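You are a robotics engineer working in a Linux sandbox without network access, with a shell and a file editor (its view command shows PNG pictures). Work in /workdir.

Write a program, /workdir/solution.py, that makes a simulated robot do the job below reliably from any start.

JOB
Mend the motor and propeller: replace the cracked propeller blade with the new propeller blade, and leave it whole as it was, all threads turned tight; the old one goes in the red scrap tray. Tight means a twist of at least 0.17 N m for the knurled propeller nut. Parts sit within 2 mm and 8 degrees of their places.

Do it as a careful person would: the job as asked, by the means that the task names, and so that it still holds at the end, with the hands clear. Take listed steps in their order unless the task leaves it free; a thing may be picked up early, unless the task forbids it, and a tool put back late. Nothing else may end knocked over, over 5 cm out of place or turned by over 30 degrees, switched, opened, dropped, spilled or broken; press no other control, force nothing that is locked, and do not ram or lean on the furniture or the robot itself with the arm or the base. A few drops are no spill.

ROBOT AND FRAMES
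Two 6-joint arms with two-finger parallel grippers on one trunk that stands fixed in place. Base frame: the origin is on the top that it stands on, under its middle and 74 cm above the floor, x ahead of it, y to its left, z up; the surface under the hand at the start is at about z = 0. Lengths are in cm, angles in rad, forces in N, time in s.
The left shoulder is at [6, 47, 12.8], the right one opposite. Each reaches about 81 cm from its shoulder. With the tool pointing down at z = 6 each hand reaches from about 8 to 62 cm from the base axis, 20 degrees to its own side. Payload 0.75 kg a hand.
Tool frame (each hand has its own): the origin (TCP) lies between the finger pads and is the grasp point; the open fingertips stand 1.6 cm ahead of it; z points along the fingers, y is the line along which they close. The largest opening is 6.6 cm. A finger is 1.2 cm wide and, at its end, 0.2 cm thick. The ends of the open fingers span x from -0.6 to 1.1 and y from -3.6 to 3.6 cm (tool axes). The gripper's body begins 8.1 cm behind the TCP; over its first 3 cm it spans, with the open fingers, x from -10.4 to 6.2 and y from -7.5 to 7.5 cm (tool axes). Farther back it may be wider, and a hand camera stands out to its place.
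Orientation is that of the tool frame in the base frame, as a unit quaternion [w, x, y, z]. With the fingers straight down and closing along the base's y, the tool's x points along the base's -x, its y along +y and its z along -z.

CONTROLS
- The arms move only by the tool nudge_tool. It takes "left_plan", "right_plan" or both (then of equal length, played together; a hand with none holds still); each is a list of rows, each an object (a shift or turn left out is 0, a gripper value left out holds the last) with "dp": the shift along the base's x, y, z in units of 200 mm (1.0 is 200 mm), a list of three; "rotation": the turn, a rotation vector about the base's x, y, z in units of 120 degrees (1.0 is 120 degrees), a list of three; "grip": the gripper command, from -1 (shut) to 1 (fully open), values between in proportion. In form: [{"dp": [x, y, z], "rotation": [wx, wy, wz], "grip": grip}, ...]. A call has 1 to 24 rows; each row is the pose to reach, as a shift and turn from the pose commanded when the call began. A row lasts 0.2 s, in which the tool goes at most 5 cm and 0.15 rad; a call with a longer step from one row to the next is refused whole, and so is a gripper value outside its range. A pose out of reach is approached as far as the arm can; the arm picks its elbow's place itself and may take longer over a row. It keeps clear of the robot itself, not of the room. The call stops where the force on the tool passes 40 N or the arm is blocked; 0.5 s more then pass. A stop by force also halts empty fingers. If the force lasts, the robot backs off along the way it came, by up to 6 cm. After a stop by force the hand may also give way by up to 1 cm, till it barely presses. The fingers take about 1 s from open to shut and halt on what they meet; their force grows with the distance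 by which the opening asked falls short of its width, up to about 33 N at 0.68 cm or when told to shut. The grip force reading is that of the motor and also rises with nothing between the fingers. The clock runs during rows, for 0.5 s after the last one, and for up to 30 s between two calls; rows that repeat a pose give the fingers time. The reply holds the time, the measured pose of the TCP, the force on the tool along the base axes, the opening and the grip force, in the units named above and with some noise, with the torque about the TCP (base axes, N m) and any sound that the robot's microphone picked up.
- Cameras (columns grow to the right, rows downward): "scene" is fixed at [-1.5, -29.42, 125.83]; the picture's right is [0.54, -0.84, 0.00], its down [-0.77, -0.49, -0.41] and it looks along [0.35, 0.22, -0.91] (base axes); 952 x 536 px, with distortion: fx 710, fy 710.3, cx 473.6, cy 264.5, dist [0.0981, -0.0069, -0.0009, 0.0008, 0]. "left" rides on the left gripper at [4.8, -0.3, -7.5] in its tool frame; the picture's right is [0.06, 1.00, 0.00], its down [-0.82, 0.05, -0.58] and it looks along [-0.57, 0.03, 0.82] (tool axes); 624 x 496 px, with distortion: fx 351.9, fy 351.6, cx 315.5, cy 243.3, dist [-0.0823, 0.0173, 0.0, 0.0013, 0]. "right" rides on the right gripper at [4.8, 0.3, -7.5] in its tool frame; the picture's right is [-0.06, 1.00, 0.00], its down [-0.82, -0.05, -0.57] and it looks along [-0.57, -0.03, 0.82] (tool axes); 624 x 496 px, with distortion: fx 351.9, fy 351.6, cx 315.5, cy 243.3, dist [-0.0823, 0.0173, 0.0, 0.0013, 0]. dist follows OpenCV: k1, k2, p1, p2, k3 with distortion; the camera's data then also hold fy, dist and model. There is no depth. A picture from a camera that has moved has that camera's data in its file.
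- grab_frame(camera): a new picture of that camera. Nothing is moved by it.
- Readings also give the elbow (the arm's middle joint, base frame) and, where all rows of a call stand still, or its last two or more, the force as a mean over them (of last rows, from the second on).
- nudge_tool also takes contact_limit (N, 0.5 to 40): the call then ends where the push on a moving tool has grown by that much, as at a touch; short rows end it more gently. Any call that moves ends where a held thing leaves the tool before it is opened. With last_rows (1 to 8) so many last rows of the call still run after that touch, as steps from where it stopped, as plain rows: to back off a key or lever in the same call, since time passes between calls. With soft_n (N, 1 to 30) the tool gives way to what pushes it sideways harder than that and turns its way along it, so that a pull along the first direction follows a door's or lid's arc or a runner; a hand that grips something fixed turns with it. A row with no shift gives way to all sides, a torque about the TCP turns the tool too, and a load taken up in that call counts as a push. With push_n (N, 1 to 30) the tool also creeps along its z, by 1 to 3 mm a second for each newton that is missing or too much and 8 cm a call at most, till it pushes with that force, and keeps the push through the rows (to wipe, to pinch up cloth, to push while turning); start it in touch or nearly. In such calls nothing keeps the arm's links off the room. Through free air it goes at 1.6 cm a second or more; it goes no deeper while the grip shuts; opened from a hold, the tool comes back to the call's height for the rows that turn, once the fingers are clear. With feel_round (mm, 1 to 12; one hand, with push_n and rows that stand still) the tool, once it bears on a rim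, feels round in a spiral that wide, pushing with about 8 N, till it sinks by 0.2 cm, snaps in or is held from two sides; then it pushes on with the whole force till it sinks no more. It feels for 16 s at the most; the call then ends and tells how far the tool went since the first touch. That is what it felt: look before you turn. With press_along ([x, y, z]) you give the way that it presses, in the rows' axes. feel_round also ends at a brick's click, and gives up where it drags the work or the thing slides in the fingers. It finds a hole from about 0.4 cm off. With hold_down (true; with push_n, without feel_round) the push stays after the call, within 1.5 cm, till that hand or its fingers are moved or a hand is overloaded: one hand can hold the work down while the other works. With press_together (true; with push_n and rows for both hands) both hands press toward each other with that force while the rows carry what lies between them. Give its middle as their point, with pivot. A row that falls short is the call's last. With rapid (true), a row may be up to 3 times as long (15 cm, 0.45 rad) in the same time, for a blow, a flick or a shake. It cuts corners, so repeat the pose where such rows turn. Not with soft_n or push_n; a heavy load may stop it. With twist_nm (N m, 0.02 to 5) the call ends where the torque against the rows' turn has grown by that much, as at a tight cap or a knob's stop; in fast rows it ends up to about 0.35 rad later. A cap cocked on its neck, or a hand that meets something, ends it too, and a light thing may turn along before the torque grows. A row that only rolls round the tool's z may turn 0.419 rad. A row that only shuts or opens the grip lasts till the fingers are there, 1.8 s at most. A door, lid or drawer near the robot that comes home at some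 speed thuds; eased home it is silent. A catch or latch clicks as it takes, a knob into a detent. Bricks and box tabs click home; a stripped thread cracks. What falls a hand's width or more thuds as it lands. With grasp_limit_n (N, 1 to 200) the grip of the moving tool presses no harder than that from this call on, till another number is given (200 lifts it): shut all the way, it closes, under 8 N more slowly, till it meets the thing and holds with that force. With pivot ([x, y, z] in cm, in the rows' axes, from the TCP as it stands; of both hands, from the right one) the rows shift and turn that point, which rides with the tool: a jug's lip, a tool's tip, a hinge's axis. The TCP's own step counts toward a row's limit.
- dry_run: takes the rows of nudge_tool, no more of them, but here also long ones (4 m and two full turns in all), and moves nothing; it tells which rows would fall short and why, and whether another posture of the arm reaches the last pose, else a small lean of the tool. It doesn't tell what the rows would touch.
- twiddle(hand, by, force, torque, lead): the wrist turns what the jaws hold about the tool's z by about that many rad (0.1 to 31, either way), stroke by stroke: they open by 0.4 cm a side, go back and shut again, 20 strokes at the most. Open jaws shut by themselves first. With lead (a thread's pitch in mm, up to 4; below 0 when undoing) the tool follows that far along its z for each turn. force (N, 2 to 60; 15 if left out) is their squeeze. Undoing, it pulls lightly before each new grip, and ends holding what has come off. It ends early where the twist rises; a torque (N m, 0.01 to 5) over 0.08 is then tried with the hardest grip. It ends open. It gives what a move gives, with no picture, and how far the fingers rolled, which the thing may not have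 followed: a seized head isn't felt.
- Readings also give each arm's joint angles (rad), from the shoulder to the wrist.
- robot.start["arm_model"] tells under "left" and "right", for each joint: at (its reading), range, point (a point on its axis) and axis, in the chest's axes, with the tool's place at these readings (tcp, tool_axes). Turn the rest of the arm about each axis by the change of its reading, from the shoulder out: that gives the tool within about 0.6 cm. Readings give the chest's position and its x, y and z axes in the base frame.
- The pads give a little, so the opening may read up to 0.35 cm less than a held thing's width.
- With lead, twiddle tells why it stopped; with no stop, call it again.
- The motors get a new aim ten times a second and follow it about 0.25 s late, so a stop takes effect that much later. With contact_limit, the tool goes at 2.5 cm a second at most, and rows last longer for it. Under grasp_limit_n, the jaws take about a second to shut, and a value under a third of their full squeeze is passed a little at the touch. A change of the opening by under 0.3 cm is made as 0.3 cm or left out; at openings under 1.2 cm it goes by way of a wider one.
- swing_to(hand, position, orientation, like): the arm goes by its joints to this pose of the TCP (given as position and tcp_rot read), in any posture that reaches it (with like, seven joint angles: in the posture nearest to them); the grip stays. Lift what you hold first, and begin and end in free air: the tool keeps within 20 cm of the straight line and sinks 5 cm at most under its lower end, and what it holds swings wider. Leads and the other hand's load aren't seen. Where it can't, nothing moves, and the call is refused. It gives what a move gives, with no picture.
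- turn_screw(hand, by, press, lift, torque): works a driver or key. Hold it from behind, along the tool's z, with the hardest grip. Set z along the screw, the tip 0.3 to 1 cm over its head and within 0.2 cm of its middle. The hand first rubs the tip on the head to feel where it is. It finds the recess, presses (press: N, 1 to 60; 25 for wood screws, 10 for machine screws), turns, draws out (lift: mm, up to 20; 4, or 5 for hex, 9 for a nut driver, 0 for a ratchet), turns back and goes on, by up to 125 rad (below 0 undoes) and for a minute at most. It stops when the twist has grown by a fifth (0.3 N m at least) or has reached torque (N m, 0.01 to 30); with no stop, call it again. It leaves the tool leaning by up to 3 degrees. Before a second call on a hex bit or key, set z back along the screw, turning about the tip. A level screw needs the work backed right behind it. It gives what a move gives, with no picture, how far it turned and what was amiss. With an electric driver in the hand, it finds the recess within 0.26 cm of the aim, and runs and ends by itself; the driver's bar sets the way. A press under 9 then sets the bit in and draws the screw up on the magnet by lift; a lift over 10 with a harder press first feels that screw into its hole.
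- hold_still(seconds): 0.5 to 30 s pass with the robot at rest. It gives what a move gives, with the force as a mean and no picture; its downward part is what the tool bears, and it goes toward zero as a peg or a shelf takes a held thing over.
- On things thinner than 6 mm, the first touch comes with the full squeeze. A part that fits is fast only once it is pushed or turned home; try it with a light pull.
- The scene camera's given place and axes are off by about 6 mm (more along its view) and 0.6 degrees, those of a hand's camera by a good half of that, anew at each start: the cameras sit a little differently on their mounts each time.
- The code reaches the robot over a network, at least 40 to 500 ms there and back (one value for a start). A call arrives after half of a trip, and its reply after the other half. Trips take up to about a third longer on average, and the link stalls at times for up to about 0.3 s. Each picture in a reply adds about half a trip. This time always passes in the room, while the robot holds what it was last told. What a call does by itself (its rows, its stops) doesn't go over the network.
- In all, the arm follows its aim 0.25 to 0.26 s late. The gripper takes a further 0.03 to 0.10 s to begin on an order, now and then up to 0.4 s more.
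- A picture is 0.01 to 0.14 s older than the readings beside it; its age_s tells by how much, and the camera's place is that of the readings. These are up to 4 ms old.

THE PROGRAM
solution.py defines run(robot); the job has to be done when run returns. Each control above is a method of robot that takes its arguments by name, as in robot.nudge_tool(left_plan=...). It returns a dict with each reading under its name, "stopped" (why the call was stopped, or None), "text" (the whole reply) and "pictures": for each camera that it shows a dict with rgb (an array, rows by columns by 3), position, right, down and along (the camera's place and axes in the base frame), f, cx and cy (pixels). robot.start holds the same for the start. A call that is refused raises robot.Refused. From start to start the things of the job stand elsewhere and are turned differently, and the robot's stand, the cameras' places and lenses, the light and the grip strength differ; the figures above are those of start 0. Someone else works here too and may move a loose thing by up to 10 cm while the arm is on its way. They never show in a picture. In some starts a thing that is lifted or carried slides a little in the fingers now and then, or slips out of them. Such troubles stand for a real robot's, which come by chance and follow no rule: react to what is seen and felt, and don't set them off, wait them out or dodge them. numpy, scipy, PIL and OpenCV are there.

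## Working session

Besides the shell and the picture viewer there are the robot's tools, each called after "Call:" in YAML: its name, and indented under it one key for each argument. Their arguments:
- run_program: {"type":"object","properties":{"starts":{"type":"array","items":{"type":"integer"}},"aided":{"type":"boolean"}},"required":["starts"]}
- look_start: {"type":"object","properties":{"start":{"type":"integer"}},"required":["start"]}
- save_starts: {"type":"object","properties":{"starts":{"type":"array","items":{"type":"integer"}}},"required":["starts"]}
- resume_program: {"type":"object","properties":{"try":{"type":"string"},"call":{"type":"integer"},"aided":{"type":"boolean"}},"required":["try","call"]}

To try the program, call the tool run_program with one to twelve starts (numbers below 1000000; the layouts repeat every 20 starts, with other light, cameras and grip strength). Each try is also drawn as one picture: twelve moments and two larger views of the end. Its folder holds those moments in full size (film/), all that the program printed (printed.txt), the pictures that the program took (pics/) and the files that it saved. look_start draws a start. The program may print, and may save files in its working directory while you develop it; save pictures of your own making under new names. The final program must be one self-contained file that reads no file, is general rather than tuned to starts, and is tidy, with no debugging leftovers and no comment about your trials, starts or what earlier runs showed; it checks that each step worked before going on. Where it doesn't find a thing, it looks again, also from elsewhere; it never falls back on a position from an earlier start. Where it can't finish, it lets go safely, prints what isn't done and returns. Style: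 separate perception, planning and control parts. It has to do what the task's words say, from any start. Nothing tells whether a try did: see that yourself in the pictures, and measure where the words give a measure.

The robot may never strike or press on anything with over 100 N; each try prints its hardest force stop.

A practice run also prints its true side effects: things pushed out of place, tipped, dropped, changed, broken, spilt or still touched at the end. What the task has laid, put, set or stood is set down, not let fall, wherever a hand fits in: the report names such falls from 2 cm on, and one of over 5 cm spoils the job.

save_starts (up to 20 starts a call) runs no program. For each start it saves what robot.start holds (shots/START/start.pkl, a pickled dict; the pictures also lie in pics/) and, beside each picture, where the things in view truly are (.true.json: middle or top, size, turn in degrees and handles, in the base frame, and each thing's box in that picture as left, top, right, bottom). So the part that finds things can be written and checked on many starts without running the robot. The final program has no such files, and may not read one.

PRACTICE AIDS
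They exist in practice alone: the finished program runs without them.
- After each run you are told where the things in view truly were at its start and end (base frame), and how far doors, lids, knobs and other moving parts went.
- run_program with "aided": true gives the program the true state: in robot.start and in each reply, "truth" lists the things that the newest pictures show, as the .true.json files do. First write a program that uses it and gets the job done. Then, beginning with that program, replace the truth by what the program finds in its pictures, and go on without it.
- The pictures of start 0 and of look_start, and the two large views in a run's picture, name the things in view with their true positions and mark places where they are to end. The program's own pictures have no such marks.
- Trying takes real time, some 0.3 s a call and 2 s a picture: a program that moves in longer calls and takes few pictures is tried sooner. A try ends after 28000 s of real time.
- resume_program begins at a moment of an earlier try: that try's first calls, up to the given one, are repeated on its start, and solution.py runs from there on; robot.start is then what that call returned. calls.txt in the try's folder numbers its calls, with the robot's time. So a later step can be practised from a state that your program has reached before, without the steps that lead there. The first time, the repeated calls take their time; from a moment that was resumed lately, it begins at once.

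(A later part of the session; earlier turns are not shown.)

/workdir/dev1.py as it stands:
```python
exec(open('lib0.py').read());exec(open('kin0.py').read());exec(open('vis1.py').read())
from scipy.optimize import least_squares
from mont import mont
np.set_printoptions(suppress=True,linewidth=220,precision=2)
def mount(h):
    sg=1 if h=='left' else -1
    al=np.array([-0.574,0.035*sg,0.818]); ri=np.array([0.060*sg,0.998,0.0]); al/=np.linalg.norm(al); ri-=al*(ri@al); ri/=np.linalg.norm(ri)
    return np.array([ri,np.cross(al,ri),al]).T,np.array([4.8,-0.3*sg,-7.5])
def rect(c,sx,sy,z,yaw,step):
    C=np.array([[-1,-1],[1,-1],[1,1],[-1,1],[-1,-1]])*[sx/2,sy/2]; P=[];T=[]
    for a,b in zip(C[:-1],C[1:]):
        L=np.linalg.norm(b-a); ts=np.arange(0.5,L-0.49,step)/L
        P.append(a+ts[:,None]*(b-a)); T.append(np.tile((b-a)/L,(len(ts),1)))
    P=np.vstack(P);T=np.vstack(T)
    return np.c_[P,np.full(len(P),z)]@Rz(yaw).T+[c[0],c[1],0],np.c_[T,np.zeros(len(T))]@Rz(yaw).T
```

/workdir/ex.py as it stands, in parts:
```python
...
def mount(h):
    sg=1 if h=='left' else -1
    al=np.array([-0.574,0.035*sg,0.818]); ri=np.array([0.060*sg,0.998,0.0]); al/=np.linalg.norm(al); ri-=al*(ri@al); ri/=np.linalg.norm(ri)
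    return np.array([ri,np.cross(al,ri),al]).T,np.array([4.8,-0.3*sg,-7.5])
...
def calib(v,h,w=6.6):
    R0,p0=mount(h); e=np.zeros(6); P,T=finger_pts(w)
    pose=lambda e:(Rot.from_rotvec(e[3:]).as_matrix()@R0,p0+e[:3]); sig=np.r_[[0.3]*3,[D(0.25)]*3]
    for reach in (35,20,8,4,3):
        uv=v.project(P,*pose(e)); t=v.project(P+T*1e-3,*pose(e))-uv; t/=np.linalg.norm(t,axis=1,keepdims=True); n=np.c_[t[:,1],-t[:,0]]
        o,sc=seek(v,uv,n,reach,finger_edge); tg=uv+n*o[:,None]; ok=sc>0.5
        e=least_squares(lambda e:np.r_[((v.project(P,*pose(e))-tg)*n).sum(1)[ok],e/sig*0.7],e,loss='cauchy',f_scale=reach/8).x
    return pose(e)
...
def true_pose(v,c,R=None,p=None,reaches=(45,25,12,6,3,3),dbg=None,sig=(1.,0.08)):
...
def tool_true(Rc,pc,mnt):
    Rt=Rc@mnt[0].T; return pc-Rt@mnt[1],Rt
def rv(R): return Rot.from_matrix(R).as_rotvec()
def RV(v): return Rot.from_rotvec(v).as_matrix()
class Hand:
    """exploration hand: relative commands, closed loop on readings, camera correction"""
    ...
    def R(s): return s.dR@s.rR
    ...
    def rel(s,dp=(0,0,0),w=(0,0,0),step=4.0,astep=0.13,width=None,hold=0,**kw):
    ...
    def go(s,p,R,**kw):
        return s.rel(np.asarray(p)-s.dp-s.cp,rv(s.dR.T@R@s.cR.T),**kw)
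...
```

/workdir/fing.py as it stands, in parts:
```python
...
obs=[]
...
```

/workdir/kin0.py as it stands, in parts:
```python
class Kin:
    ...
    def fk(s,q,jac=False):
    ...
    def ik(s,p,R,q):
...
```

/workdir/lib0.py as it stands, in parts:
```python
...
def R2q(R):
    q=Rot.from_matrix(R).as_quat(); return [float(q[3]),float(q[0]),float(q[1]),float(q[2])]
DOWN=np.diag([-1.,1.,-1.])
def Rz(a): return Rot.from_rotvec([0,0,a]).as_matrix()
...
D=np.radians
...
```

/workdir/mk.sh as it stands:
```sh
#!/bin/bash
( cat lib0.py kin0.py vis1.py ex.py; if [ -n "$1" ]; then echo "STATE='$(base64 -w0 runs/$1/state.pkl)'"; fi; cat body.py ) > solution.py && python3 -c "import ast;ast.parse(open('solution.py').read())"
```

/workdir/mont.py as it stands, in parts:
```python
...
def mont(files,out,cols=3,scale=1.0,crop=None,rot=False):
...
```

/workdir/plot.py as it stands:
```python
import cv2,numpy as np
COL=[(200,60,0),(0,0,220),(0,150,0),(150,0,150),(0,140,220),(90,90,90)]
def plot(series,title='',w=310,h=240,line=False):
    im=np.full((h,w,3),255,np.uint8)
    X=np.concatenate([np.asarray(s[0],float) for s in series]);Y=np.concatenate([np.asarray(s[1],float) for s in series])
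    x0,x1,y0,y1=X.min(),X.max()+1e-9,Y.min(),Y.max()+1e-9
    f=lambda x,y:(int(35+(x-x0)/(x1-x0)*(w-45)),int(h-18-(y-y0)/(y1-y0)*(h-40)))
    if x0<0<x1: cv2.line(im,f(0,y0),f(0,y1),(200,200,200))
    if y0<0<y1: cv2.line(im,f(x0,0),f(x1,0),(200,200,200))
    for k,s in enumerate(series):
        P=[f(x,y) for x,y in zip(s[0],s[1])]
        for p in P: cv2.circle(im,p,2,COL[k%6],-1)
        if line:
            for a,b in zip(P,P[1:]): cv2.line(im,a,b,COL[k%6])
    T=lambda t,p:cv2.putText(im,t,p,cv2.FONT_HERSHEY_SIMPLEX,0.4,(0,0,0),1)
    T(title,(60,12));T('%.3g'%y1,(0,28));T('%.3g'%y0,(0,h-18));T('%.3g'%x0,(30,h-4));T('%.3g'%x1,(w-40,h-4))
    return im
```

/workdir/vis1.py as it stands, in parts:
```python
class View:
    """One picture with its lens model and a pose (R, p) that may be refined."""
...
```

```bash
cd /workdir && cat > body.py <<'E'
def run(robot):
    L=Hand(robot,'left'); R=Hand(robot,'right'); L.cR=R.cR=DOWN
    L.go([30,34,24],DOWN)
    K=Kin(robot.start,'right'); W=Rz(D(72))@DOWN; u=-W[:,0]; t=W[:,1]
    R.go([22,2,20],W)
    r=robot.swing_to(hand='right',position=[22,3,16],orientation=R2q(W)); R.r=r; R.cp=np.array([22,3,16.]); R.cR=W
    data=[]
    def step(tag,dp,w=(0,0,0),**kw):
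        R.rel(dp,w,**kw); data.append((tag,R.cp,R.cR,R.r))
    for k in range(25): step('out',u*0.04)
    for k in range(10): step('wait',u*0.0)
    for k in range(25): step('in',-u*0.04)
    for k in range(25): step('down',[0,0,-0.05])
    for k in range(20): step('pitch',[0,0,0],t*0.002)
    for k in range(20): step('side',t*0.04)
    for k in range(12): step('down2',[0,0,-0.2],hold=2)
    pickle.dump((robot.start,data),open('id.pkl','wb'))
E
./mk.sh
cat > an9.py <<'E'
import sys
exec(open('dev1.py').read())
from plot import plot
st,d=pickle.load(open(f'runs/{sys.argv[1]}/id.pkl','rb')); K=Kin(st,'right'); W=Rz(D(72))@DOWN
Q=np.array([np.array(x[3]['right_joint angles'])[K.idx] for x in d]); C=np.array([K.ik(x[1],x[2],q) for x,q in zip(d,Q)])
E=np.array([(np.array(x[3]['right_position'])-x[1])@W*[-10,10,-10] for x in d]); t=np.arange(len(d))
ims=[plot([(t,(C[:,j]-C[0,j])*1000),(t,(Q[:,j]-C[0,j])*1000)],'j%d cmd(blue) q(red)'%j,w=620,h=300,line=True) for j in (0,1,2,3,4)]
ims.append(plot([(t,E[:,k]) for k in range(3)],'err mm radial side up',w=620,h=300,line=True))
mont(ims,'tmp/m.png',3)
E
```

```text
(no output)
```

Call:
run_program:
  starts: [0]
  aided: true

```text
start 0: the program ran to its end; ended at 113 s after 140 calls; force stops 0; side effects: none; picture: runs/013_start0/film.png
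truly, at the start (base frame, cm): black cross mount middle [33.0, -1.5, 4.8], turned -90.0 degrees; red motor bell middle [33.0, -1.5, 8.8], turned -90.0 degrees; silver drive collar middle [33.0, -1.5, 8.2], turned -90.0 degrees; grey propeller hub middle [33.0, -1.5, 9.2], turned 180.0 degrees; propeller blade middle [41.5, 16.4, 1.5], turned -90.0 degrees; propeller blade middle [36.1, -6.8, 9.3], turned -60.0 degrees; propeller blade middle [36.1, 3.8, 9.3], turned 60.0 degrees; blue hub plate middle [33.0, -1.5, 10.1], turned -90.0 degrees; white spinner back plate middle [33.0, -1.5, 10.9], turned -90.0 degrees; orange spinner middle [33.0, -1.5, 13.3], turned -90.0 degrees; cracked propeller blade middle [26.9, -1.5, 9.3], turned -180.0 degrees; red scrap tray top [45.5, -20.5, 1.6], turned 90.0 degrees; motor stand middle [33.0, -1.5, 3.0], turned -90.0 degrees; red scrap tray middle [45.5, -20.5, 2.3], turned -90.0 degrees; motor building board middle [37.0, -1.5, 0.6], turned -90.0 degrees; blue club t-shirt middle [30.0, -48.2, 5.3], its own corners (two of the hem, then the upper outer ends) [[42.1, -46.1, 5.5], [41.7, -52.6, 5.0], [33.0, -55.3, 5.1], [33.5, -41.0, 5.3]], the middle of its top edge [42.6, -48.2, 4.9], 27% lying open
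truly, at the end (base frame, cm): black cross mount middle [33.0, -1.5, 4.8], turned -90.0 degrees; red motor bell middle [33.0, -1.5, 8.8], turned -90.0 degrees; silver drive collar middle [33.0, -1.5, 8.2], turned -90.0 degrees; grey propeller hub middle [33.0, -1.5, 9.2], turned 180.0 degrees; propeller blade middle [41.5, 16.4, 1.5], turned -90.0 degrees; propeller blade middle [36.1, -6.8, 9.3], turned -60.0 degrees; propeller blade middle [36.1, 3.8, 9.3], turned 60.0 degrees; blue hub plate middle [33.0, -1.5, 10.1], turned -90.0 degrees; white spinner back plate middle [33.0, -1.5, 10.9], turned -90.0 degrees; orange spinner middle [33.0, -1.5, 13.3], turned -90.0 degrees; cracked propeller blade middle [26.9, -1.5, 9.3], turned -180.0 degrees; red scrap tray top [45.5, -20.5, 1.6], turned 90.0 degrees; motor stand middle [33.0, -1.5, 3.0], turned -90.0 degrees; motor building board middle [37.0, -1.5, 0.6], turned -90.0 degrees; red scrap tray middle [45.5, -20.5, 2.3], turned -90.0 degrees; motor leaflet middle [66.6, 1.0, 13.3], turned -89.0 degrees
```

```bash
cd /workdir && python3 an9.py 013_start0
```

```text
(no output)
```

View /workdir/tmp/m.png

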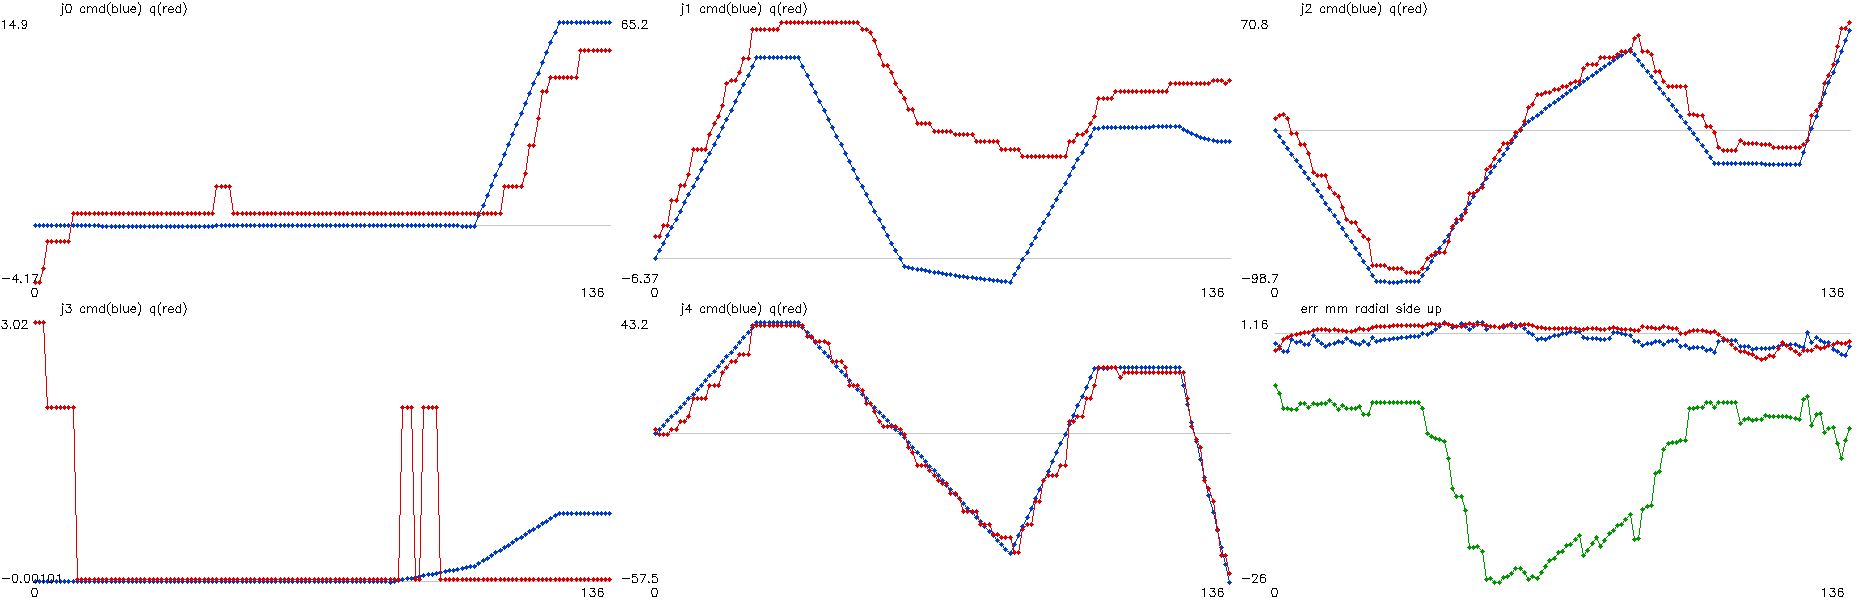

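```bash
cd /workdir && cat > dev2.py <<'E'
import sys
for f in ('lib0','kin0','vis1','ex'): exec(open(f+'.py').read())
from mont import mont
from plot import plot
E
cat > an10.py <<'E'
exec(open('dev2.py').read())
def fit(K,obs,mnt):
    Q=[K.ik(pr,Rr,q) for q,pr,Rr,_,_ in obs]
    def res(x):
        out=[]
        for q,(_,pr,Rr,Rc,pc) in zip(Q,obs):
            p,R=K.fk(q+x[:6]); Rm=RV(x[9:12])@mnt[0]; pm=mnt[1]+x[6:9]
            pt,Rt=tool_true(Rc,pc,(Rm,pm))
            out.append(np.r_[(pt-p)*10,np.degrees(rv(Rt@R.T))])
        return np.array(out)
    s=least_squares(lambda x:np.r_[(res(x)*[2,2,2,6,6,6]).ravel(),x[:6]/0.05,x[6:9]/0.1,x[9:]/0.005],np.zeros(12),loss='soft_l1')
    print('offs mrad',s.x[:6]*1000,'mount',s.x[6:9]*10,np.degrees(s.x[9:])); return res(s.x),Q
for s in (0,2):
    st,d=pickle.load(open(f'runs/004_start{s}/id.pkl','rb')); K=Kin(st,'right'); mnt=calib(View(st['pictures']['right']),'right'); obs=[];ids=[]
    for i,(h,cp,cR,r) in enumerate(d):
        if 'pic' not in r or (i>1 and i<126 and i%3): continue
        v=View(r['pic']); Rc,pc,e,n=true_pose(v,(33,-1.5)); pr,Rr=tool_true(v.R,v.p,mount('right'))
        obs.append((np.array(r['right_joint angles'])[K.idx],pr,Rr,Rc,pc)); ids.append(i)
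    r,Q=fit(K,obs,mnt)
    for i,x,o,q in zip(ids,r,obs,Q):
        pt,Rt=tool_true(o[3],o[4],mnt)
        print(i,o[1].round(1),'roll %.1f'%q[5],'corr',((pt-o[1])*10).round(1),np.degrees(rv(Rt@o[2].T)).round(1),'res',x.round(1))
E
python3 an10.py
```

```text
Traceback (most recent call last):
  File "/workdir/an10.py", line 14, in <module>
    st,d=pickle.load(open(f'runs/004_start{s}/id.pkl','rb')); K=Kin(st,'right'); mnt=calib(View(st['pictures']['right']),'right'); obs=[];ids=[]
                                                                                                ~~^^^^^^^^^^^^
KeyError: 'pictures'
```

```bash
cd /workdir && sed -i "s|mnt=calib(View(st\['pictures'\]\['right'\]),'right')|mnt=calib(View(pickle.load(open(f'shots/{s}/start.pkl','rb'))['pictures']['right']),'right')|" an10.py && python3 an10.py
```

```text
offs mrad [ 33.35  13.21  -8.29 -70.25 -16.21  48.72] mount [-1.03 -0.02 -0.2 ] [-0.05  0.16  0.02]
1 [32.  -2.9 18.9] roll -0.0 corr [ 0.4  6.6 -4.1] [-1.5 -3.6 -1.4] res [ 0.1 -0.4 -0.1  0.   0.1  0. ]
27 [32.  -2.7 18.9] roll -0.0 corr [ 0.2  6.9 -3.9] [-1.5 -3.6 -1.5] res [ 0.1 -0.1  0.1  0.   0.   0. ]
33 [31.8 -3.  18.4] roll -0.0 corr [ 0.5  6.9 -4.1] [-1.5 -3.7 -1.4] res [ 0.3 -0.1  0.   0.   0.1  0. ]
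69 [32.4 -1.9 18.3] roll -0.0 corr [ 0.1  6.8 -4. ] [-1.4 -3.6 -1.4] res [ 0.1 -0.3 -0.   0.   0.   0. ]
75 [32.  -2.6 18.2] roll 0.0 corr [ 0.4  6.9 -3.9] [-1.4 -3.7 -1.4] res [ 0.2 -0.1  0.1  0.   0.   0. ]
87 [32.2 -1.9 18. ] roll 0.0 corr [ 0.1  6.7 -4.8] [-1.6 -3.6 -1.5] res [ 0.2 -0.2 -0.   0.1 -0.   0. ]
90 [32.5 -2.7 18.1] roll -0.0 corr [-0.3  7.1 -4.6] [-1.6 -3.7 -1.4] res [-0.4  0.2  0.   0.  -0.   0. ]
93 [32.2 -2.8 17.3] roll -0.0 corr [ 0.1  6.7 -3.8] [-1.5 -3.7 -1.2] res [-0.1 -0.3  0.   0.  -0.   0. ]
96 [31.6 -3.5 17.2] roll -0.0 corr [ 0.6  6.8 -4. ] [-1.4 -3.7 -1.2] res [ 0.1 -0.1 -0.3  0.1  0.  -0. ]
126 [31.8 -2.6 19. ] roll -0.5 corr [-0.6  7.3 -4.3] [-1.5 -3.8 -1.6] res [-0.3  0.1 -0.1  0.  -0.  -0.1]
127 [32.  -2.7 19. ] roll -1.1 corr [-1.1  7.  -4.2] [-1.6 -4.  -1.6] res [-0.3 -0.1 -0.  -0.  -0.1 -0. ]
128 [32.  -2.8 18.8] roll -1.6 corr [-1.5  6.9 -4.3] [-1.6 -4.2 -1.7] res [-0.5  0.2 -0.2 -0.  -0.2 -0.1]
129 [32.  -2.7 18.8] roll -1.1 corr [-1.   7.1 -3.9] [-1.6 -4.  -1.6] res [-0.2  0.1  0.2 -0.  -0.1 -0. ]
130 [31.9 -2.6 18. ] roll -0.5 corr [-0.4  7.2 -4.2] [-1.6 -3.9 -1.5] res [-0.1  0.1  0.1 -0.  -0.  -0.1]
131 [32.  -2.6 17.7] roll -0.0 corr [ 0.   6.9 -4.2] [-1.5 -3.7 -1.4] res [-0.  -0.1 -0.   0.   0.   0. ]
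132 [32.1 -2.6 17.4] roll 0.5 corr [ 0.9  6.9 -3.8] [-1.4 -3.6 -1.3] res [0.5 0.2 0.2 0.  0.1 0.1]
133 [32.1 -2.6 17.5] roll 1.0 corr [ 4.4  6.9 -3.8] [-1.5 -3.1 -1.4] res [ 3.8  0.6  0.1 -0.2  0.6 -0.1]
134 [32.1 -2.7 17.4] roll 1.6 corr [-0.6  6.1 -4. ] [-1.3 -4.  -1.3] res [-1.   0.2 -0.2 -0.1 -0.2  0. ]
135 [32.1 -2.7 18. ] roll 2.1 corr [ 0.2  6.1 -3.5] [-1.3 -3.9 -1.3] res [ 0.1  0.4  0.2 -0.1  0.   0.1]
offs mrad [  5.94 -20.77  32.11   9.72 -37.75 -13.8 ] mount [-0.82 -0.22  1.1 ] [-0.18  0.02  0.  ]
1 [31.9 -2.7 19.1] roll -0.0 corr [-3.2  4.1 -0.3] [ 1.7 -0.1  1.2] res [ 0.2 -0.3 -0.4  0.   0.   0. ]
27 [32.1 -2.5 18.9] roll -0.0 corr [-3.2  4.2  0. ] [ 1.7 -0.1  1.2] res [ 0.  -0.3 -0.1  0.  -0.   0. ]
33 [31.8 -2.9 17.8] roll -0.0 corr [-3.3  4.5 -0.1] [ 1.7 -0.1  1.2] res [ 0.1  0.2 -0.   0.1  0.   0. ]
69 [32.4 -1.9 18.6] roll -0.0 corr [-3.1  4.3  0.1] [ 1.7 -0.2  1.2] res [ 0.2 -0.2 -0.2  0.  -0.   0.1]
75 [32.  -2.5 18.5] roll 0.0 corr [-3.   4.3  0.3] [ 1.7 -0.1  1.2] res [ 0.3 -0.1  0.2  0.1  0.   0. ]
87 [32.4 -1.8 18.1] roll 0.0 corr [-3.3  4.1  0.3] [ 1.7 -0.2  1.1] res [-0.  -0.5 -0.1  0.  -0.   0. ]
90 [32.5 -2.7 18.3] roll -0.0 corr [-3.3  4.3  0.2] [ 1.7 -0.2  1.1] res [ 0.1 -0.1  0.   0.  -0.   0.1]
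93 [32.3 -2.8 17.1] roll -0.0 corr [-3.2  4.7  0.2] [ 1.7 -0.2  1.2] res [ 0.3  0.6  0.2  0.  -0.   0.1]
96 [31.7 -3.4 17.6] roll -0.0 corr [-3.1  4.2  0.4] [ 1.7 -0.   1.2] res [0.5 0.3 0.6 0.  0.1 0. ]
126 [31.9 -2.6 19.1] roll -0.5 corr [-3.8  4.5 -0.2] [ 1.6 -0.2  1.1] res [-0.1 -0.1 -0.3 -0.  -0.  -0.1]
127 [32.1 -2.6 19. ] roll -1.1 corr [-4.3  4.5  0. ] [ 1.5 -0.2  1.1] res [-0.3  0.  -0.1 -0.  -0.  -0. ]
128 [32.1 -2.6 19. ] roll -1.6 corr [-5.2  3.9 -0.6] [ 1.4 -0.4  1.1] res [-0.9 -0.3 -0.7  0.  -0.2 -0.1]
129 [32.1 -2.5 18.7] roll -1.1 corr [-4.4  4.4 -0.2] [ 1.5 -0.2  1.1] res [-0.4 -0.1 -0.4 -0.  -0.1 -0.1]
130 [32.1 -2.5 18.4] roll -0.5 corr [-4.   4.5  0. ] [ 1.6 -0.2  1.1] res [-0.3 -0.1 -0.1  0.  -0.  -0.1]
131 [32.1 -2.5 17.8] roll -0.0 corr [-3.2  4.5  0.1] [ 1.7 -0.1  1.2] res [ 0.1  0.1  0.  -0.   0.   0. ]
132 [32.2 -2.5 17.4] roll 0.5 corr [-2.5  4.1  0.3] [ 1.8 -0.   1.2] res [ 0.5 -0.1  0.3  0.1  0.1  0.1]
133 [32.2 -2.5 17.3] roll 1.0 corr [-3.3  4.   0.6] [ 1.8 -0.2  1.1] res [-0.4  0.3  0.6 -0.   0.  -0.1]
134 [32.2 -2.5 17.6] roll 1.6 corr [-3.3  3.4  0.4] [ 1.7 -0.3  1.1] res [-0.4  0.   0.3 -0.1  0.  -0.1]
135 [32.1 -2.5 18.1] roll 2.1 corr [-3.1  3.5  0.1] [ 1.6 -0.4  1.2] res [ 0.1  0.4  0.1 -0.1  0.  -0.1]
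```

```bash
mkdir -p /workdir/src && cd /workdir && cat > src/a_base.py <<'E'
"""Replaces the cracked blade of a model propeller.

The right hand takes the propeller apart and builds it up again; the left hand
holds the motor bell against pulling and twisting and fetches the new blade.
All places are found with the hand cameras and are given in the rig frame: its
origin lies on the table under the motor's axis, its axes run along the board.
Lengths are in cm, angles in rad, forces in N.
"""
import cv2
import numpy as np
from scipy.optimize import least_squares
from scipy.spatial.transform import Rotation

# ---------------------------------------------------------------------------
# Geometry
# ---------------------------------------------------------------------------
DEG = np.pi / 180
UP = np.array([0.0, 0.0, 1.0])


def turn(vector):
    return Rotation.from_rotvec(vector).as_matrix()


def turn_of(matrix):
    return Rotation.from_matrix(matrix).as_rotvec()


def yawed(angle):
    return turn([0, 0, angle])


def heading(angle):
    return np.array([np.cos(angle), np.sin(angle), 0.0])


def bearing(vector):
    return np.arctan2(vector[1], vector[0])


def wrapped(angle):
    return (angle + np.pi) % (2 * np.pi) - np.pi


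def unit(vector):
    return vector / (np.linalg.norm(vector, axis=-1, keepdims=True) + 1e-12)


def at_height(place, z):
    return np.array([place[0], place[1], z])


def ramp(value, zero, one):
    """0 at `zero`, 1 at `one`, level beyond."""
    return np.clip((value - zero) / (one - zero), 0, 1)


def tool_facing(yaw, dip=90 * DEG):
    """Tool axes with the fingers pointing `dip` below the bearing `yaw`."""
    return yawed(yaw) @ turn([0, dip - np.pi / 2, 0]) @ np.diag([-1.0, 1.0, -1.0])


class Unfinished(Exception):
    """A step of the job could not be done."""


E
cat > src/c_arm.py <<'E'
# ---------------------------------------------------------------------------
# Control
# ---------------------------------------------------------------------------
class Chain:
    """Kinematics of one arm in the base frame."""
    JOINTS = [0, 1, 3, 4, 5, 6]

    def __init__(self, start, side):
        model, chest = start['arm_model'][side], np.array(start['chest position'])
        self.home = np.array(model['at'])[self.JOINTS]
        self.range = np.array(model['range'])[self.JOINTS]
        self.points = np.array(model['point'])[self.JOINTS] + chest
        self.axes = unit(np.array(model['axis'])[self.JOINTS])
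        self.tcp = np.array(model['tcp']) + chest
        self.tool = Rotation.from_matrix(np.array(model['tool_axes']).T).as_matrix()

    def forward(self, q):
        """The TCP's place and axes, and the Jacobian."""
        axes, points, R, t = [], [], np.eye(3), np.zeros(3)
        for axis, point, own in zip(self.axes, self.points, turn(self.axes * (q - self.home)[:, None])):
            axes.append(R @ axis)
            points.append(R @ point + t)
            t, R = t + R @ (point - own @ point), R @ own
        p = R @ self.tcp + t
        return p, R @ self.tool, np.vstack([np.cross(axes, p - np.array(points)).T, np.transpose(axes)])

    def solve(self, p, R, q, shoulder_fixed=False):
        """Joint angles near q for a pose; with a fixed shoulder the place counts before the axes."""
        q, weight = np.array(q, float), np.repeat([1.0, 1.0 if shoulder_fixed else 20.0], 3)
        for _ in range(30):
            now, axes, J = self.forward(q)
            J = J * weight[:, None]
            if shoulder_fixed:
                J[:, 1] = 0
            error = np.r_[p - now, turn_of(R @ axes.T)] * weight
            step = np.linalg.solve(J.T @ J + 0.02 * np.eye(6), J.T @ error)
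            q += step * min(1.0, 0.25 / (np.abs(step).max() + 1e-12))
            if np.abs(step).max() < 2e-5:
                break
        return q


class Arm:
    """One arm, moved in the rig frame with its joints' friction and offsets made good."""
    DEAD_BAND = np.array([2.0, 20.0, 3.0, 3.0, 2.0, 3.0]) / 1000

    def __init__(self, robot, side):
        self.robot, self.side = robot, side
        self.chain = Chain(robot.start, side)
        self.errors = np.zeros(9)       # joint offsets, then the rig's x, y and yaw in the base frame
        self.trim = np.zeros(6)         # how far each joint's command has to lead
        self.way = np.zeros(6)          # the way each joint was last sent
        self.take(robot.start)
        self.aim = self.chain.forward(self.q)[:2]
        self.goal = self.q.copy()

    def take(self, reply):
        read = lambda name: reply[f'{self.side}_{name}']
        w, x, y, z = read('tcp_rot')
        self.q = self.chain.solve(np.array(read('position')), Rotation.from_quat([x, y, z, w]).as_matrix(),
                                  np.array(read('joint angles'))[Chain.JOINTS])
        self.width, self.squeeze = read('gripper_width'), read('grasp_force')
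        self.force, self.moment = np.array(read('ft_force')), np.array(read('moment'))
        self.reply = reply

    def pose_at(self, q, errors=None):
        errors = self.errors if errors is None else errors
        p, R, _ = self.chain.forward(q + errors[:6])
        back = yawed(-errors[8])
        return back @ (p - at_height(errors[6:8], 0)), back @ R

    def joints_for(self, p, R, near, shoulder_fixed=False):
        rig, offsets = yawed(self.errors[8]), self.errors[:6]
        return self.chain.solve(rig @ p + at_height(self.errors[6:8], 0), rig @ R, near + offsets, shoulder_fixed) - offsets

    @property
    def p(self):
        return self.pose_at(self.q)[0]

    @property
    def R(self):
        return self.pose_at(self.q)[1]

    def lead(self, q):
        """Command minus joint angles at rest: sag, dead band and trim."""
        reach = np.linalg.norm((self.chain.forward(q)[0] - self.chain.points[0])[:2])
        return self.trim + self.way * self.DEAD_BAND + np.array([0, -0.00047, -0.0001, 0, 0, 0]) * reach

    def anchor(self):
        """Gives the arm an absolute command, from which the later shifts are counted."""
        self.way[:] = 0
        p, R, _ = self.chain.forward(self.q + self.lead(self.q))
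        x, y, z, w = Rotation.from_matrix(R).as_quat()
        self.take(self.robot.swing_to(hand=self.side, position=p.tolist(), orientation=[w, x, y, z]))
        self.aim, self.goal = (p, R), self.q.copy()

    def play(self, poses, width=None, **options):
        """Sends commanded poses, given in the base frame, as rows."""
        for first in range(0, len(poses), 24):
            part = poses[first:first + 24]
            rows = [{'dp': ((p - self.aim[0]) / 20).tolist(),
                     'rotation': (turn_of(R @ self.aim[1].T) / (120 * DEG)).tolist()} for p, R in part]
            if width is not None:
                for row in rows:
                    row['grip'] = float(np.clip(width / 3.3 - 1, -1, 1))
            self.take(self.robot.nudge_tool(**{f'{self.side}_plan': rows}, **options))
            self.aim = part[-1]
            if self.reply['stopped']:
                self.way[:] = 0
                self.aim, self.goal = self.chain.forward(self.q + self.lead(self.q))[:2], self.q.copy()
                return False
        return True

    def follow(self, path, shoulder_fixed=False, learn=True, rest=0, **options):
        """Leads the joints through a list of angles."""
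        poses, last, previous = [], self.q, self.aim
        for q in path:
            moving = np.abs(q - last) > 0.001
            self.way = np.where(moving, np.sign(q - last), self.way)
            last = np.where(moving, q, last)
            if shoulder_fixed:
                self.way[1] = 0
            p, R, _ = self.chain.forward(q + self.lead(q))
            shift, spin = p - previous[0], turn_of(R @ previous[1].T)
            count = int(max(np.linalg.norm(shift) / 4.8, np.linalg.norm(spin) / 0.145)) + 1
            poses += [(previous[0] + shift * k / count, turn(spin * k / count) @ previous[1]) for k in range(1, count + 1)]
            previous = p, R
        self.goal = path[-1]
        done = self.play(poses + poses[-1:] * rest, **options)
        if done and learn:
            self.trim = np.clip(self.trim + 0.6 * np.clip(self.goal - self.q, -0.02, 0.02), -0.04, 0.04)
        return done

    def move(self, p, R=None, step=3.0, **options):
        """A straight move; a short one leaves the shoulder where it sticks if the tool stays true enough."""
        start, axes = self.pose_at(self.q)
        R = self.pose_at(self.goal)[1] if R is None else R
        shift, spin = p - start, turn_of(R @ axes.T)
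        lean = turn_of(self.pose_at(self.joints_for(p, R, self.q, True))[1] @ R.T)
        fixed = np.linalg.norm(shift) < 4 and np.linalg.norm(lean) < 0.8 * DEG
        count, path = int(max(np.linalg.norm(shift) / step, np.linalg.norm(spin) / 0.12)) + 1, [self.q]
        for k in np.arange(1, count + 1) / count:
            path.append(self.joints_for(start + shift * k, turn(spin * k) @ axes, path[-1], fixed))
        return self.follow(path[1:], fixed, **options)

    def settle(self, p, R, across=0.06, along=0.08, tries=6, **options):
        """Moves to a pose and corrects until the readings agree with it."""
        for _ in range(tries):
            error = p - self.p
            if (np.linalg.norm(error[:2]) < across and abs(error[2]) < along
                    and np.linalg.norm(turn_of(R @ self.R.T)) < 1.3 * DEG):
                return True
            if not self.move(p, R, rest=1, **{'step': 1.5, **options}):
                break
        return False

    def roll(self, angle, **options):
        """Turns the last joint alone."""
        p, R = self.aim
        count = int(abs(angle) / 0.4) + 1
        poses = [(p, R @ yawed(angle * k / count)) for k in range(1, count + 1)]
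        self.goal = self.goal + np.r_[np.zeros(5), angle]
        half = count // 2 if abs(angle) > 3 else 0
        return (not half or self.play(poses[:half], **options)) and self.play(poses[half:], **options)

    def grip(self, width, **options):
        self.play([self.aim], width, **options)


E
cat > body.py <<'E'
import pickle
np.set_printoptions(suppress=True,linewidth=220,precision=2)
def run(robot):
    L=Arm(robot,'left'); R=Arm(robot,'right'); L.anchor(); R.anchor()
    print(L.q-L.goal,R.p,R.reply['t'])
    L.move(np.array([30,34,24.]),tool_facing(0))
    log=[]; f=R.follow
    def follow(path,fixed=False,**kw):
        q0=R.q.copy(); t0=R.trim.copy(); r=f(path,fixed,**kw)
        log.append((q0,R.goal.copy(),R.q.copy(),R.chain.solve(*R.aim,R.q),R.way.copy(),t0,R.p,R.force,fixed)); return r
    R.follow=follow
    rng=np.random.default_rng(1)
    for c,yaw in (([22,3,17],72),([24,-22,9],60),([40,-25,8],40),([22,0,16],72)):
        c=np.array(c,float); W=tool_facing(yaw*DEG)
        R.move(at_height(R.p,19)); R.move(at_height(c,19),W); R.move(c,W); print('far',(R.p-c)*10)
        out=[]
        for k in range(6):
            p=c+rng.uniform(-1,1,3)*(1 if k<3 else 0.3); n=len(log)
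            ok=R.settle(p,W); out.append('%d%s %s'%(len(log)-n,'' if ok else '!',((R.p-p)*10).round(1)))
        print(' | '.join(out)); out=[]
        for k in range(8):
            p=p-[0,0,0.25]; R.move(p,W); out.append(str(((R.p-p)*10).round(1)))
        print('desc',' '.join(out))
    p=R.p; out=[]
    for a in (2.6,-1.3,-1.3,-1.3,-1.3,5.2,-5.2):
        R.roll(a); out.append('%s %s %.2f'%(((R.p-p)*10).round(1),(R.R[:2,2]/DEG).round(1),R.q[5]))
    print('roll',' | '.join(out))
    pickle.dump(log,open('log.pkl','wb'))
E
cat src/a_base.py src/c_arm.py body.py > solution.py
```

```text
(no output)
```

Call:
run_program:
  starts: [0]
  aided: true

```text
start 0: the program ran to its end; ended at 163 s after 160 calls; force stops 0; side effects: none; picture: runs/014_start0/film.png
truly, at the start (base frame, cm): black cross mount middle [33.0, -1.5, 4.8], turned -90.0 degrees; red motor bell middle [33.0, -1.5, 8.8], turned -90.0 degrees; silver drive collar middle [33.0, -1.5, 8.2], turned -90.0 degrees; grey propeller hub middle [33.0, -1.5, 9.2], turned 180.0 degrees; propeller blade middle [41.5, 16.4, 1.5], turned -90.0 degrees; propeller blade middle [36.1, -6.8, 9.3], turned -60.0 degrees; propeller blade middle [36.1, 3.8, 9.3], turned 60.0 degrees; blue hub plate middle [33.0, -1.5, 10.1], turned -90.0 degrees; white spinner back plate middle [33.0, -1.5, 10.9], turned -90.0 degrees; orange spinner middle [33.0, -1.5, 13.3], turned -90.0 degrees; cracked propeller blade middle [26.9, -1.5, 9.3], turned -180.0 degrees; red scrap tray top [45.5, -20.5, 1.6], turned 90.0 degrees; motor stand middle [33.0, -1.5, 3.0], turned -90.0 degrees; red scrap tray middle [45.5, -20.5, 2.3], turned -90.0 degrees; motor building board middle [37.0, -1.5,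 0.6], turned -90.0 degrees; blue club t-shirt middle [30.0, -48.2, 5.3], its own corners (two of the hem, then the upper outer ends) [[42.1, -46.1, 5.5], [41.7, -52.6, 5.0], [33.0, -55.3, 5.1], [33.5, -41.0, 5.3]], the middle of its top edge [42.6, -48.2, 4.9], 27% lying open
truly, at the end (base frame, cm): black cross mount middle [33.0, -1.5, 4.8], turned -90.0 degrees; red motor bell middle [33.0, -1.5, 8.8], turned -90.0 degrees; silver drive collar middle [33.0, -1.5, 8.2], turned -90.0 degrees; grey propeller hub middle [33.0, -1.5, 9.2], turned 180.0 degrees; propeller blade middle [41.5, 16.4, 1.5], turned -90.0 degrees; propeller blade middle [36.1, -6.8, 9.3], turned -60.0 degrees; propeller blade middle [36.1, 3.8, 9.3], turned 60.0 degrees; white spinner back plate middle [33.0, -1.5, 10.9], turned -90.0 degrees; orange spinner middle [33.0, -1.5, 13.3], turned -90.0 degrees; cracked propeller blade middle [26.9, -1.5, 9.3], turned -180.0 degrees; red scrap tray top [45.5, -20.5, 1.6], turned 90.0 degrees; motor stand middle [33.0, -1.5, 3.0], turned -90.0 degrees; motor building board middle [37.0, -1.5, 0.6], turned -90.0 degrees; red scrap tray middle [45.5, -20.5, 2.3], turned -90.0 degrees; motor leaflet middle [66.6, 1.0, 13.3], turned -89.0 degrees
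[0. 0. 0. 0. 0. 0.] [ 30.58 -17.75  26.19] 1.6
far [-0.7  0.5 -3.4]
6! [-0.3  0.6 -2.6] | 2 [ 0.2 -0.5 -0.7] | 6! [-0.3  0.4 -0.5] | 6! [-0.7  0.2  1.2] | 6! [-0.4  0.3 -4. ] | 6! [ 0.2 -0.6  0.4]
desc [0.3 0.1 0.9] [-1.3 -0.1 -3.7] [-1.7 -0.2 -1.1] [-0.6  0.5  1.5] [1.1 0.1 3.3] [-0.2  0.4 -1.6] [-0.2 -0.2 -1.4] [ 0.8 -0.6  1.3]
far [-1.6  2.  -1.1]
6! [-0.9 -0.1 -0.3] | 1 [ 0.5 -0.1 -0.7] | 6! [0.6 0.7 1.1] | 6! [-0.7 -1.3 -3.5] | 2 [ 0.4 -0.3  0.4] | 6! [-0.4  0.7  0.5]
desc [-0.7  0.  -1. ] [ 1.4 -0.2 -0.3] [0.2 1.2 1.3] [-0.6  0.2 -0.3] [-1.2 -1.8 -1.3] [0.8 0.5 1.2] [ 0.7  0.8 -0.2] [ 0.2  0.6 -0. ]
far [ 1.7 -0.   4.5]
2 [0.3 0.  0.2] | 2 [-0.  -0.  -0.7] | 5 [ 0.3 -0.1 -0.1] | 6! [-0.8  0.1 -0.4] | 1 [ 0.4 -0.  -0.1] | 2 [-0.1  0.6 -0.6]
desc [ 0.5 -0.4  1.2] [ 0.8 -0.3  0.3] [-0.2  0.3  0.3] [ 0.3 -0.7  0.9] [-0.7 -0.1 -2. ] [-0.5  0.1 -0. ] [1.2 1.1 1.5] [ 0.4 -0.5 -1.6]
far [0.  2.  2.9]
5 [0.3 0.3 0.8] | 6! [ 1.1 -0.9 -0.4] | 6! [ 0.1 -0.1  0.7] | 3 [ 0.5 -0.2  0.6] | 1 [-0.2 -0.3  0.6] | 6! [0.3 0.8 0.4]
desc [ 0.2  0.5 -0.5] [ 0.2 -0.1  0.9] [-0.2 -0.5 -2. ] [ 0.1 -0.3 -2.2] [-0.1 -0.7 -1. ] [-0.1 -0.1  1.4] [0.2 0.5 0.9] [0.  1.  1.6]
roll [ 0.  -0.6 -1.5] [0.2 0.8] 2.56 | [-0.3 -0.5 -1.5] [0.  0.8] 1.28 | [ 0.  -1.1 -1.6] [0.  0.7] -0.01 | [-0.2 -1.4 -3.4] [0.1 0.7] -1.31 | [-0.2 -1.5 -3.3] [0.  0.6] -2.62 | [ 0.1 -2.  -2. ] [0.2 0.4] 2.56 | [ 0.1 -0.7 -1.3] [0.1 0.8] -2.62
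```

```bash
cd /workdir && python3 - <<'E'
import pickle,numpy as np
np.set_printoptions(suppress=True,linewidth=220,precision=1,sign=' ',floatmode='fixed')
log=pickle.load(open('runs/014_start0/log.pkl','rb'))
for a,b in zip(log[2:42],log[3:43]):
    q0,goal,q,cmd,way,trim,p,F,fixed=b
    f=lambda x:' '.join('%6.1f'%v for v in x[:5]*1000)
    print('dcmd',f(cmd-a[3]),'| dq',f(q-q0),'| lag',f(cmd-q),int(fixed))
E
```

```text
dcmd    7.8   48.1  -40.0   -0.1  -10.1 | dq    3.4   33.6  -49.5    1.4   -2.5 | lag    0.4  -11.2   -5.5    2.3   -4.2 0
dcmd   -0.1  -17.4    2.3   -7.0   11.1 | dq   -0.7   -3.1   -3.2   -0.4    9.1 | lag    0.9  -25.4   -0.0   -4.2   -2.2 1
dcmd    0.3   -1.2    8.5   -0.7  -11.5 | dq    0.6    0.4    0.4    0.0   -0.7 | lag    0.6  -27.0    8.1   -4.9  -13.0 1
dcmd   -0.1    0.1    5.4   -0.7   -4.6 | dq    0.4    1.3    8.5   -0.0   -9.8 | lag    0.1  -28.2    5.1   -5.7   -7.9 1
dcmd   -0.3    0.5   -7.7   -0.7    7.1 | dq    0.2    0.6   -9.2    0.0    8.6 | lag   -0.5  -28.3    6.6   -6.4   -9.3 1
dcmd   -0.5    0.2    9.6   -0.7   -5.9 | dq    0.3   -1.6   18.4   -1.6  -15.6 | lag   -1.2  -26.4   -2.1   -5.5    0.3 1
dcmd  -27.8  -75.5   75.8    0.2  -23.2 | dq  -24.0  -57.8   75.6   -4.5  -17.2 | lag   -5.1  -44.2   -2.0   -0.7   -5.7 0
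dcmd   -0.2   19.0    1.6    9.0   -4.9 | dq   -0.4    0.9    0.4    3.3   -3.6 | lag   -4.8  -26.1   -0.8    5.0   -7.0 1
dcmd    9.6    0.3  -16.5    1.0    6.0 | dq    1.4   -1.6  -15.7    4.2    9.4 | lag    3.4  -24.2   -1.6    1.7  -10.3 1
dcmd    2.6   -0.6   11.8   -7.6  -11.5 | dq    4.1    0.3   15.3   -6.3  -20.9 | lag    1.8  -25.1   -5.0    0.5   -0.9 1
dcmd    0.1    0.1  -11.1    8.2   10.7 | dq   -0.8   -1.7   -6.5    9.6   11.2 | lag    2.7  -23.3   -9.6   -0.9   -1.4 1
dcmd    0.6   -0.7    8.0   -9.5   -7.0 | dq    0.9    1.9    4.7   -6.8   -9.2 | lag    2.4  -25.9   -6.3   -3.6    0.8 1
dcmd    0.0    0.8  -11.4    0.6   10.8 | dq    0.3   -1.0   -9.1   -1.6   11.2 | lag    2.2  -24.2   -8.6   -1.4    0.4 1
dcmd   -0.1   -0.4    9.1    7.5   -6.8 | dq   -0.2    0.2    5.4    4.4   -6.3 | lag    2.2  -24.7   -4.9    1.7   -0.2 1
dcmd   18.9    0.1    1.4   -7.1   -1.6 | dq   17.3   -0.1   -1.5   -1.8    2.8 | lag    3.9  -24.6   -1.9   -3.6   -4.6 1
dcmd    1.0   -0.0    1.6   -0.0   -2.2 | dq    0.5   -2.5    4.1    0.4   -4.4 | lag    4.4  -22.1   -4.4   -4.0   -2.3 1
dcmd    0.7   -1.0    3.5   -0.3   -3.6 | dq    0.2    0.4   -0.6   -0.0    0.3 | lag    4.8  -23.5   -0.2   -4.3   -6.2 1
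dcmd    0.5    0.1    1.5   -0.3   -1.5 | dq    3.2    3.4    0.1   -2.8   -3.9 | lag    2.2  -26.7    1.2   -1.8   -3.9 1
dcmd   -5.4    1.4  -10.3    7.4   10.2 | dq   -0.7   -2.3   -2.7    2.4    8.2 | lag   -2.5  -23.1   -6.4    3.2   -1.9 1
dcmd   -1.0   -0.9    9.8   -0.0   -8.8 | dq   -0.5   -0.4    0.4    0.4   -2.8 | lag   -3.0  -23.6    3.0    2.8   -7.8 1
dcmd   -3.8   36.9  -28.7   -0.3   22.3 | dq   -2.0   14.0   -4.9   -0.9    6.5 | lag   -4.8   -0.7  -20.9    3.4    7.9 0
dcmd   -1.4  -21.2   -4.5    0.3    1.4 | dq   -3.4   -0.1  -17.7    4.1    9.8 | lag   -2.8  -21.9   -7.7   -0.4   -0.5 1
dcmd    4.7   -0.0   10.0   -8.2   -6.6 | dq    0.0   -0.5    0.2   -7.3    0.6 | lag    1.8  -21.4    2.1   -1.4   -7.7 1
dcmd    0.6   -0.2    4.7    8.2   -3.7 | dq    1.3   -0.6    1.7    0.4   -3.9 | lag    1.1  -21.0    5.1    6.3   -7.5 1
dcmd   -0.2   -0.2    4.4    1.9   -2.0 | dq    0.6    0.7    4.4    6.4    0.1 | lag    0.4  -22.0    5.2    1.8   -9.6 1
dcmd   -0.5    0.3    0.0   -7.9   -0.5 | dq   -1.1    2.0   10.9   -0.4  -10.1 | lag    0.9  -23.7   -5.7   -5.7    0.1 1
dcmd   -7.5  -37.0   20.1   -1.7    2.0 | dq   -4.1  -10.0    6.0   -0.4    6.9 | lag   -2.5  -50.6    8.4   -6.9   -4.8 0
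dcmd    0.4   23.2  -13.8   -1.4    9.8 | dq   -1.5   -1.6    2.9   -2.1    2.7 | lag   -0.6  -25.8   -8.2   -6.3    2.3 1
dcmd    5.3   -0.7   -1.1   -0.2    0.2 | dq   -0.3   -1.1  -12.2    0.9    7.7 | lag    5.0  -25.4    2.9   -7.4   -5.2 1
dcmd    1.5   -0.4   13.0   -0.7   -9.1 | dq    1.7    2.6   11.9   -2.1  -10.5 | lag    4.8  -28.4    3.9   -6.0   -3.8 1
dcmd    0.4    1.0  -11.5    0.5   10.2 | dq    0.2    1.6   -3.2    0.7    6.0 | lag    5.1  -29.0   -4.4   -6.2    0.4 1
dcmd    0.3    0.7   -4.6    0.1    3.6 | dq   -0.1   -0.9   -5.4   -0.0    6.4 | lag    5.5  -27.5   -3.5   -6.1   -2.3 1
dcmd    0.4   -0.4   15.8    0.1  -13.7 | dq    0.0   -0.5    7.7    0.5   -9.9 | lag    5.8  -27.3    4.6   -6.5   -6.1 1
dcmd    0.3   -0.2   10.6   -0.2   -8.4 | dq    3.7   -0.3   24.3   -2.4  -17.3 | lag    2.4  -27.2   -9.2   -4.3    2.7 1
dcmd   -5.9   -0.1   -4.9    7.3    1.6 | dq   -0.4   -0.7    0.8    2.7    0.2 | lag   -3.1  -26.7  -14.9    0.2    4.1 1
dcmd   -1.7   -0.3   12.6   -0.4  -11.9 | dq   -2.4    1.2   -2.4    2.0   -2.7 | lag   -2.4  -28.1    0.1   -2.2   -5.2 1
dcmd   -0.2    0.5   10.5   -7.6   -8.3 | dq   -0.2   -1.0    4.1   -8.3   -4.4 | lag   -2.5  -26.7    6.5   -1.4   -9.1 1
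dcmd   -0.2   -0.4   15.6    9.4  -12.7 | dq   -0.0   -0.9   26.4    6.7  -23.0 | lag   -2.6  -26.1   -4.2    1.2    1.3 1
dcmd   -0.1   -0.4    5.8   -6.6   -4.4 | dq   -0.6    0.9    6.1    0.7   -2.6 | lag   -2.1  -27.4   -4.6   -6.2   -0.5 1
dcmd    0.2  -34.9   31.4   -1.1  -31.5 | dq   -0.7  -15.4   26.3   -3.4  -25.7 | lag   -1.1  -46.8    0.5   -3.8   -6.3 0
```

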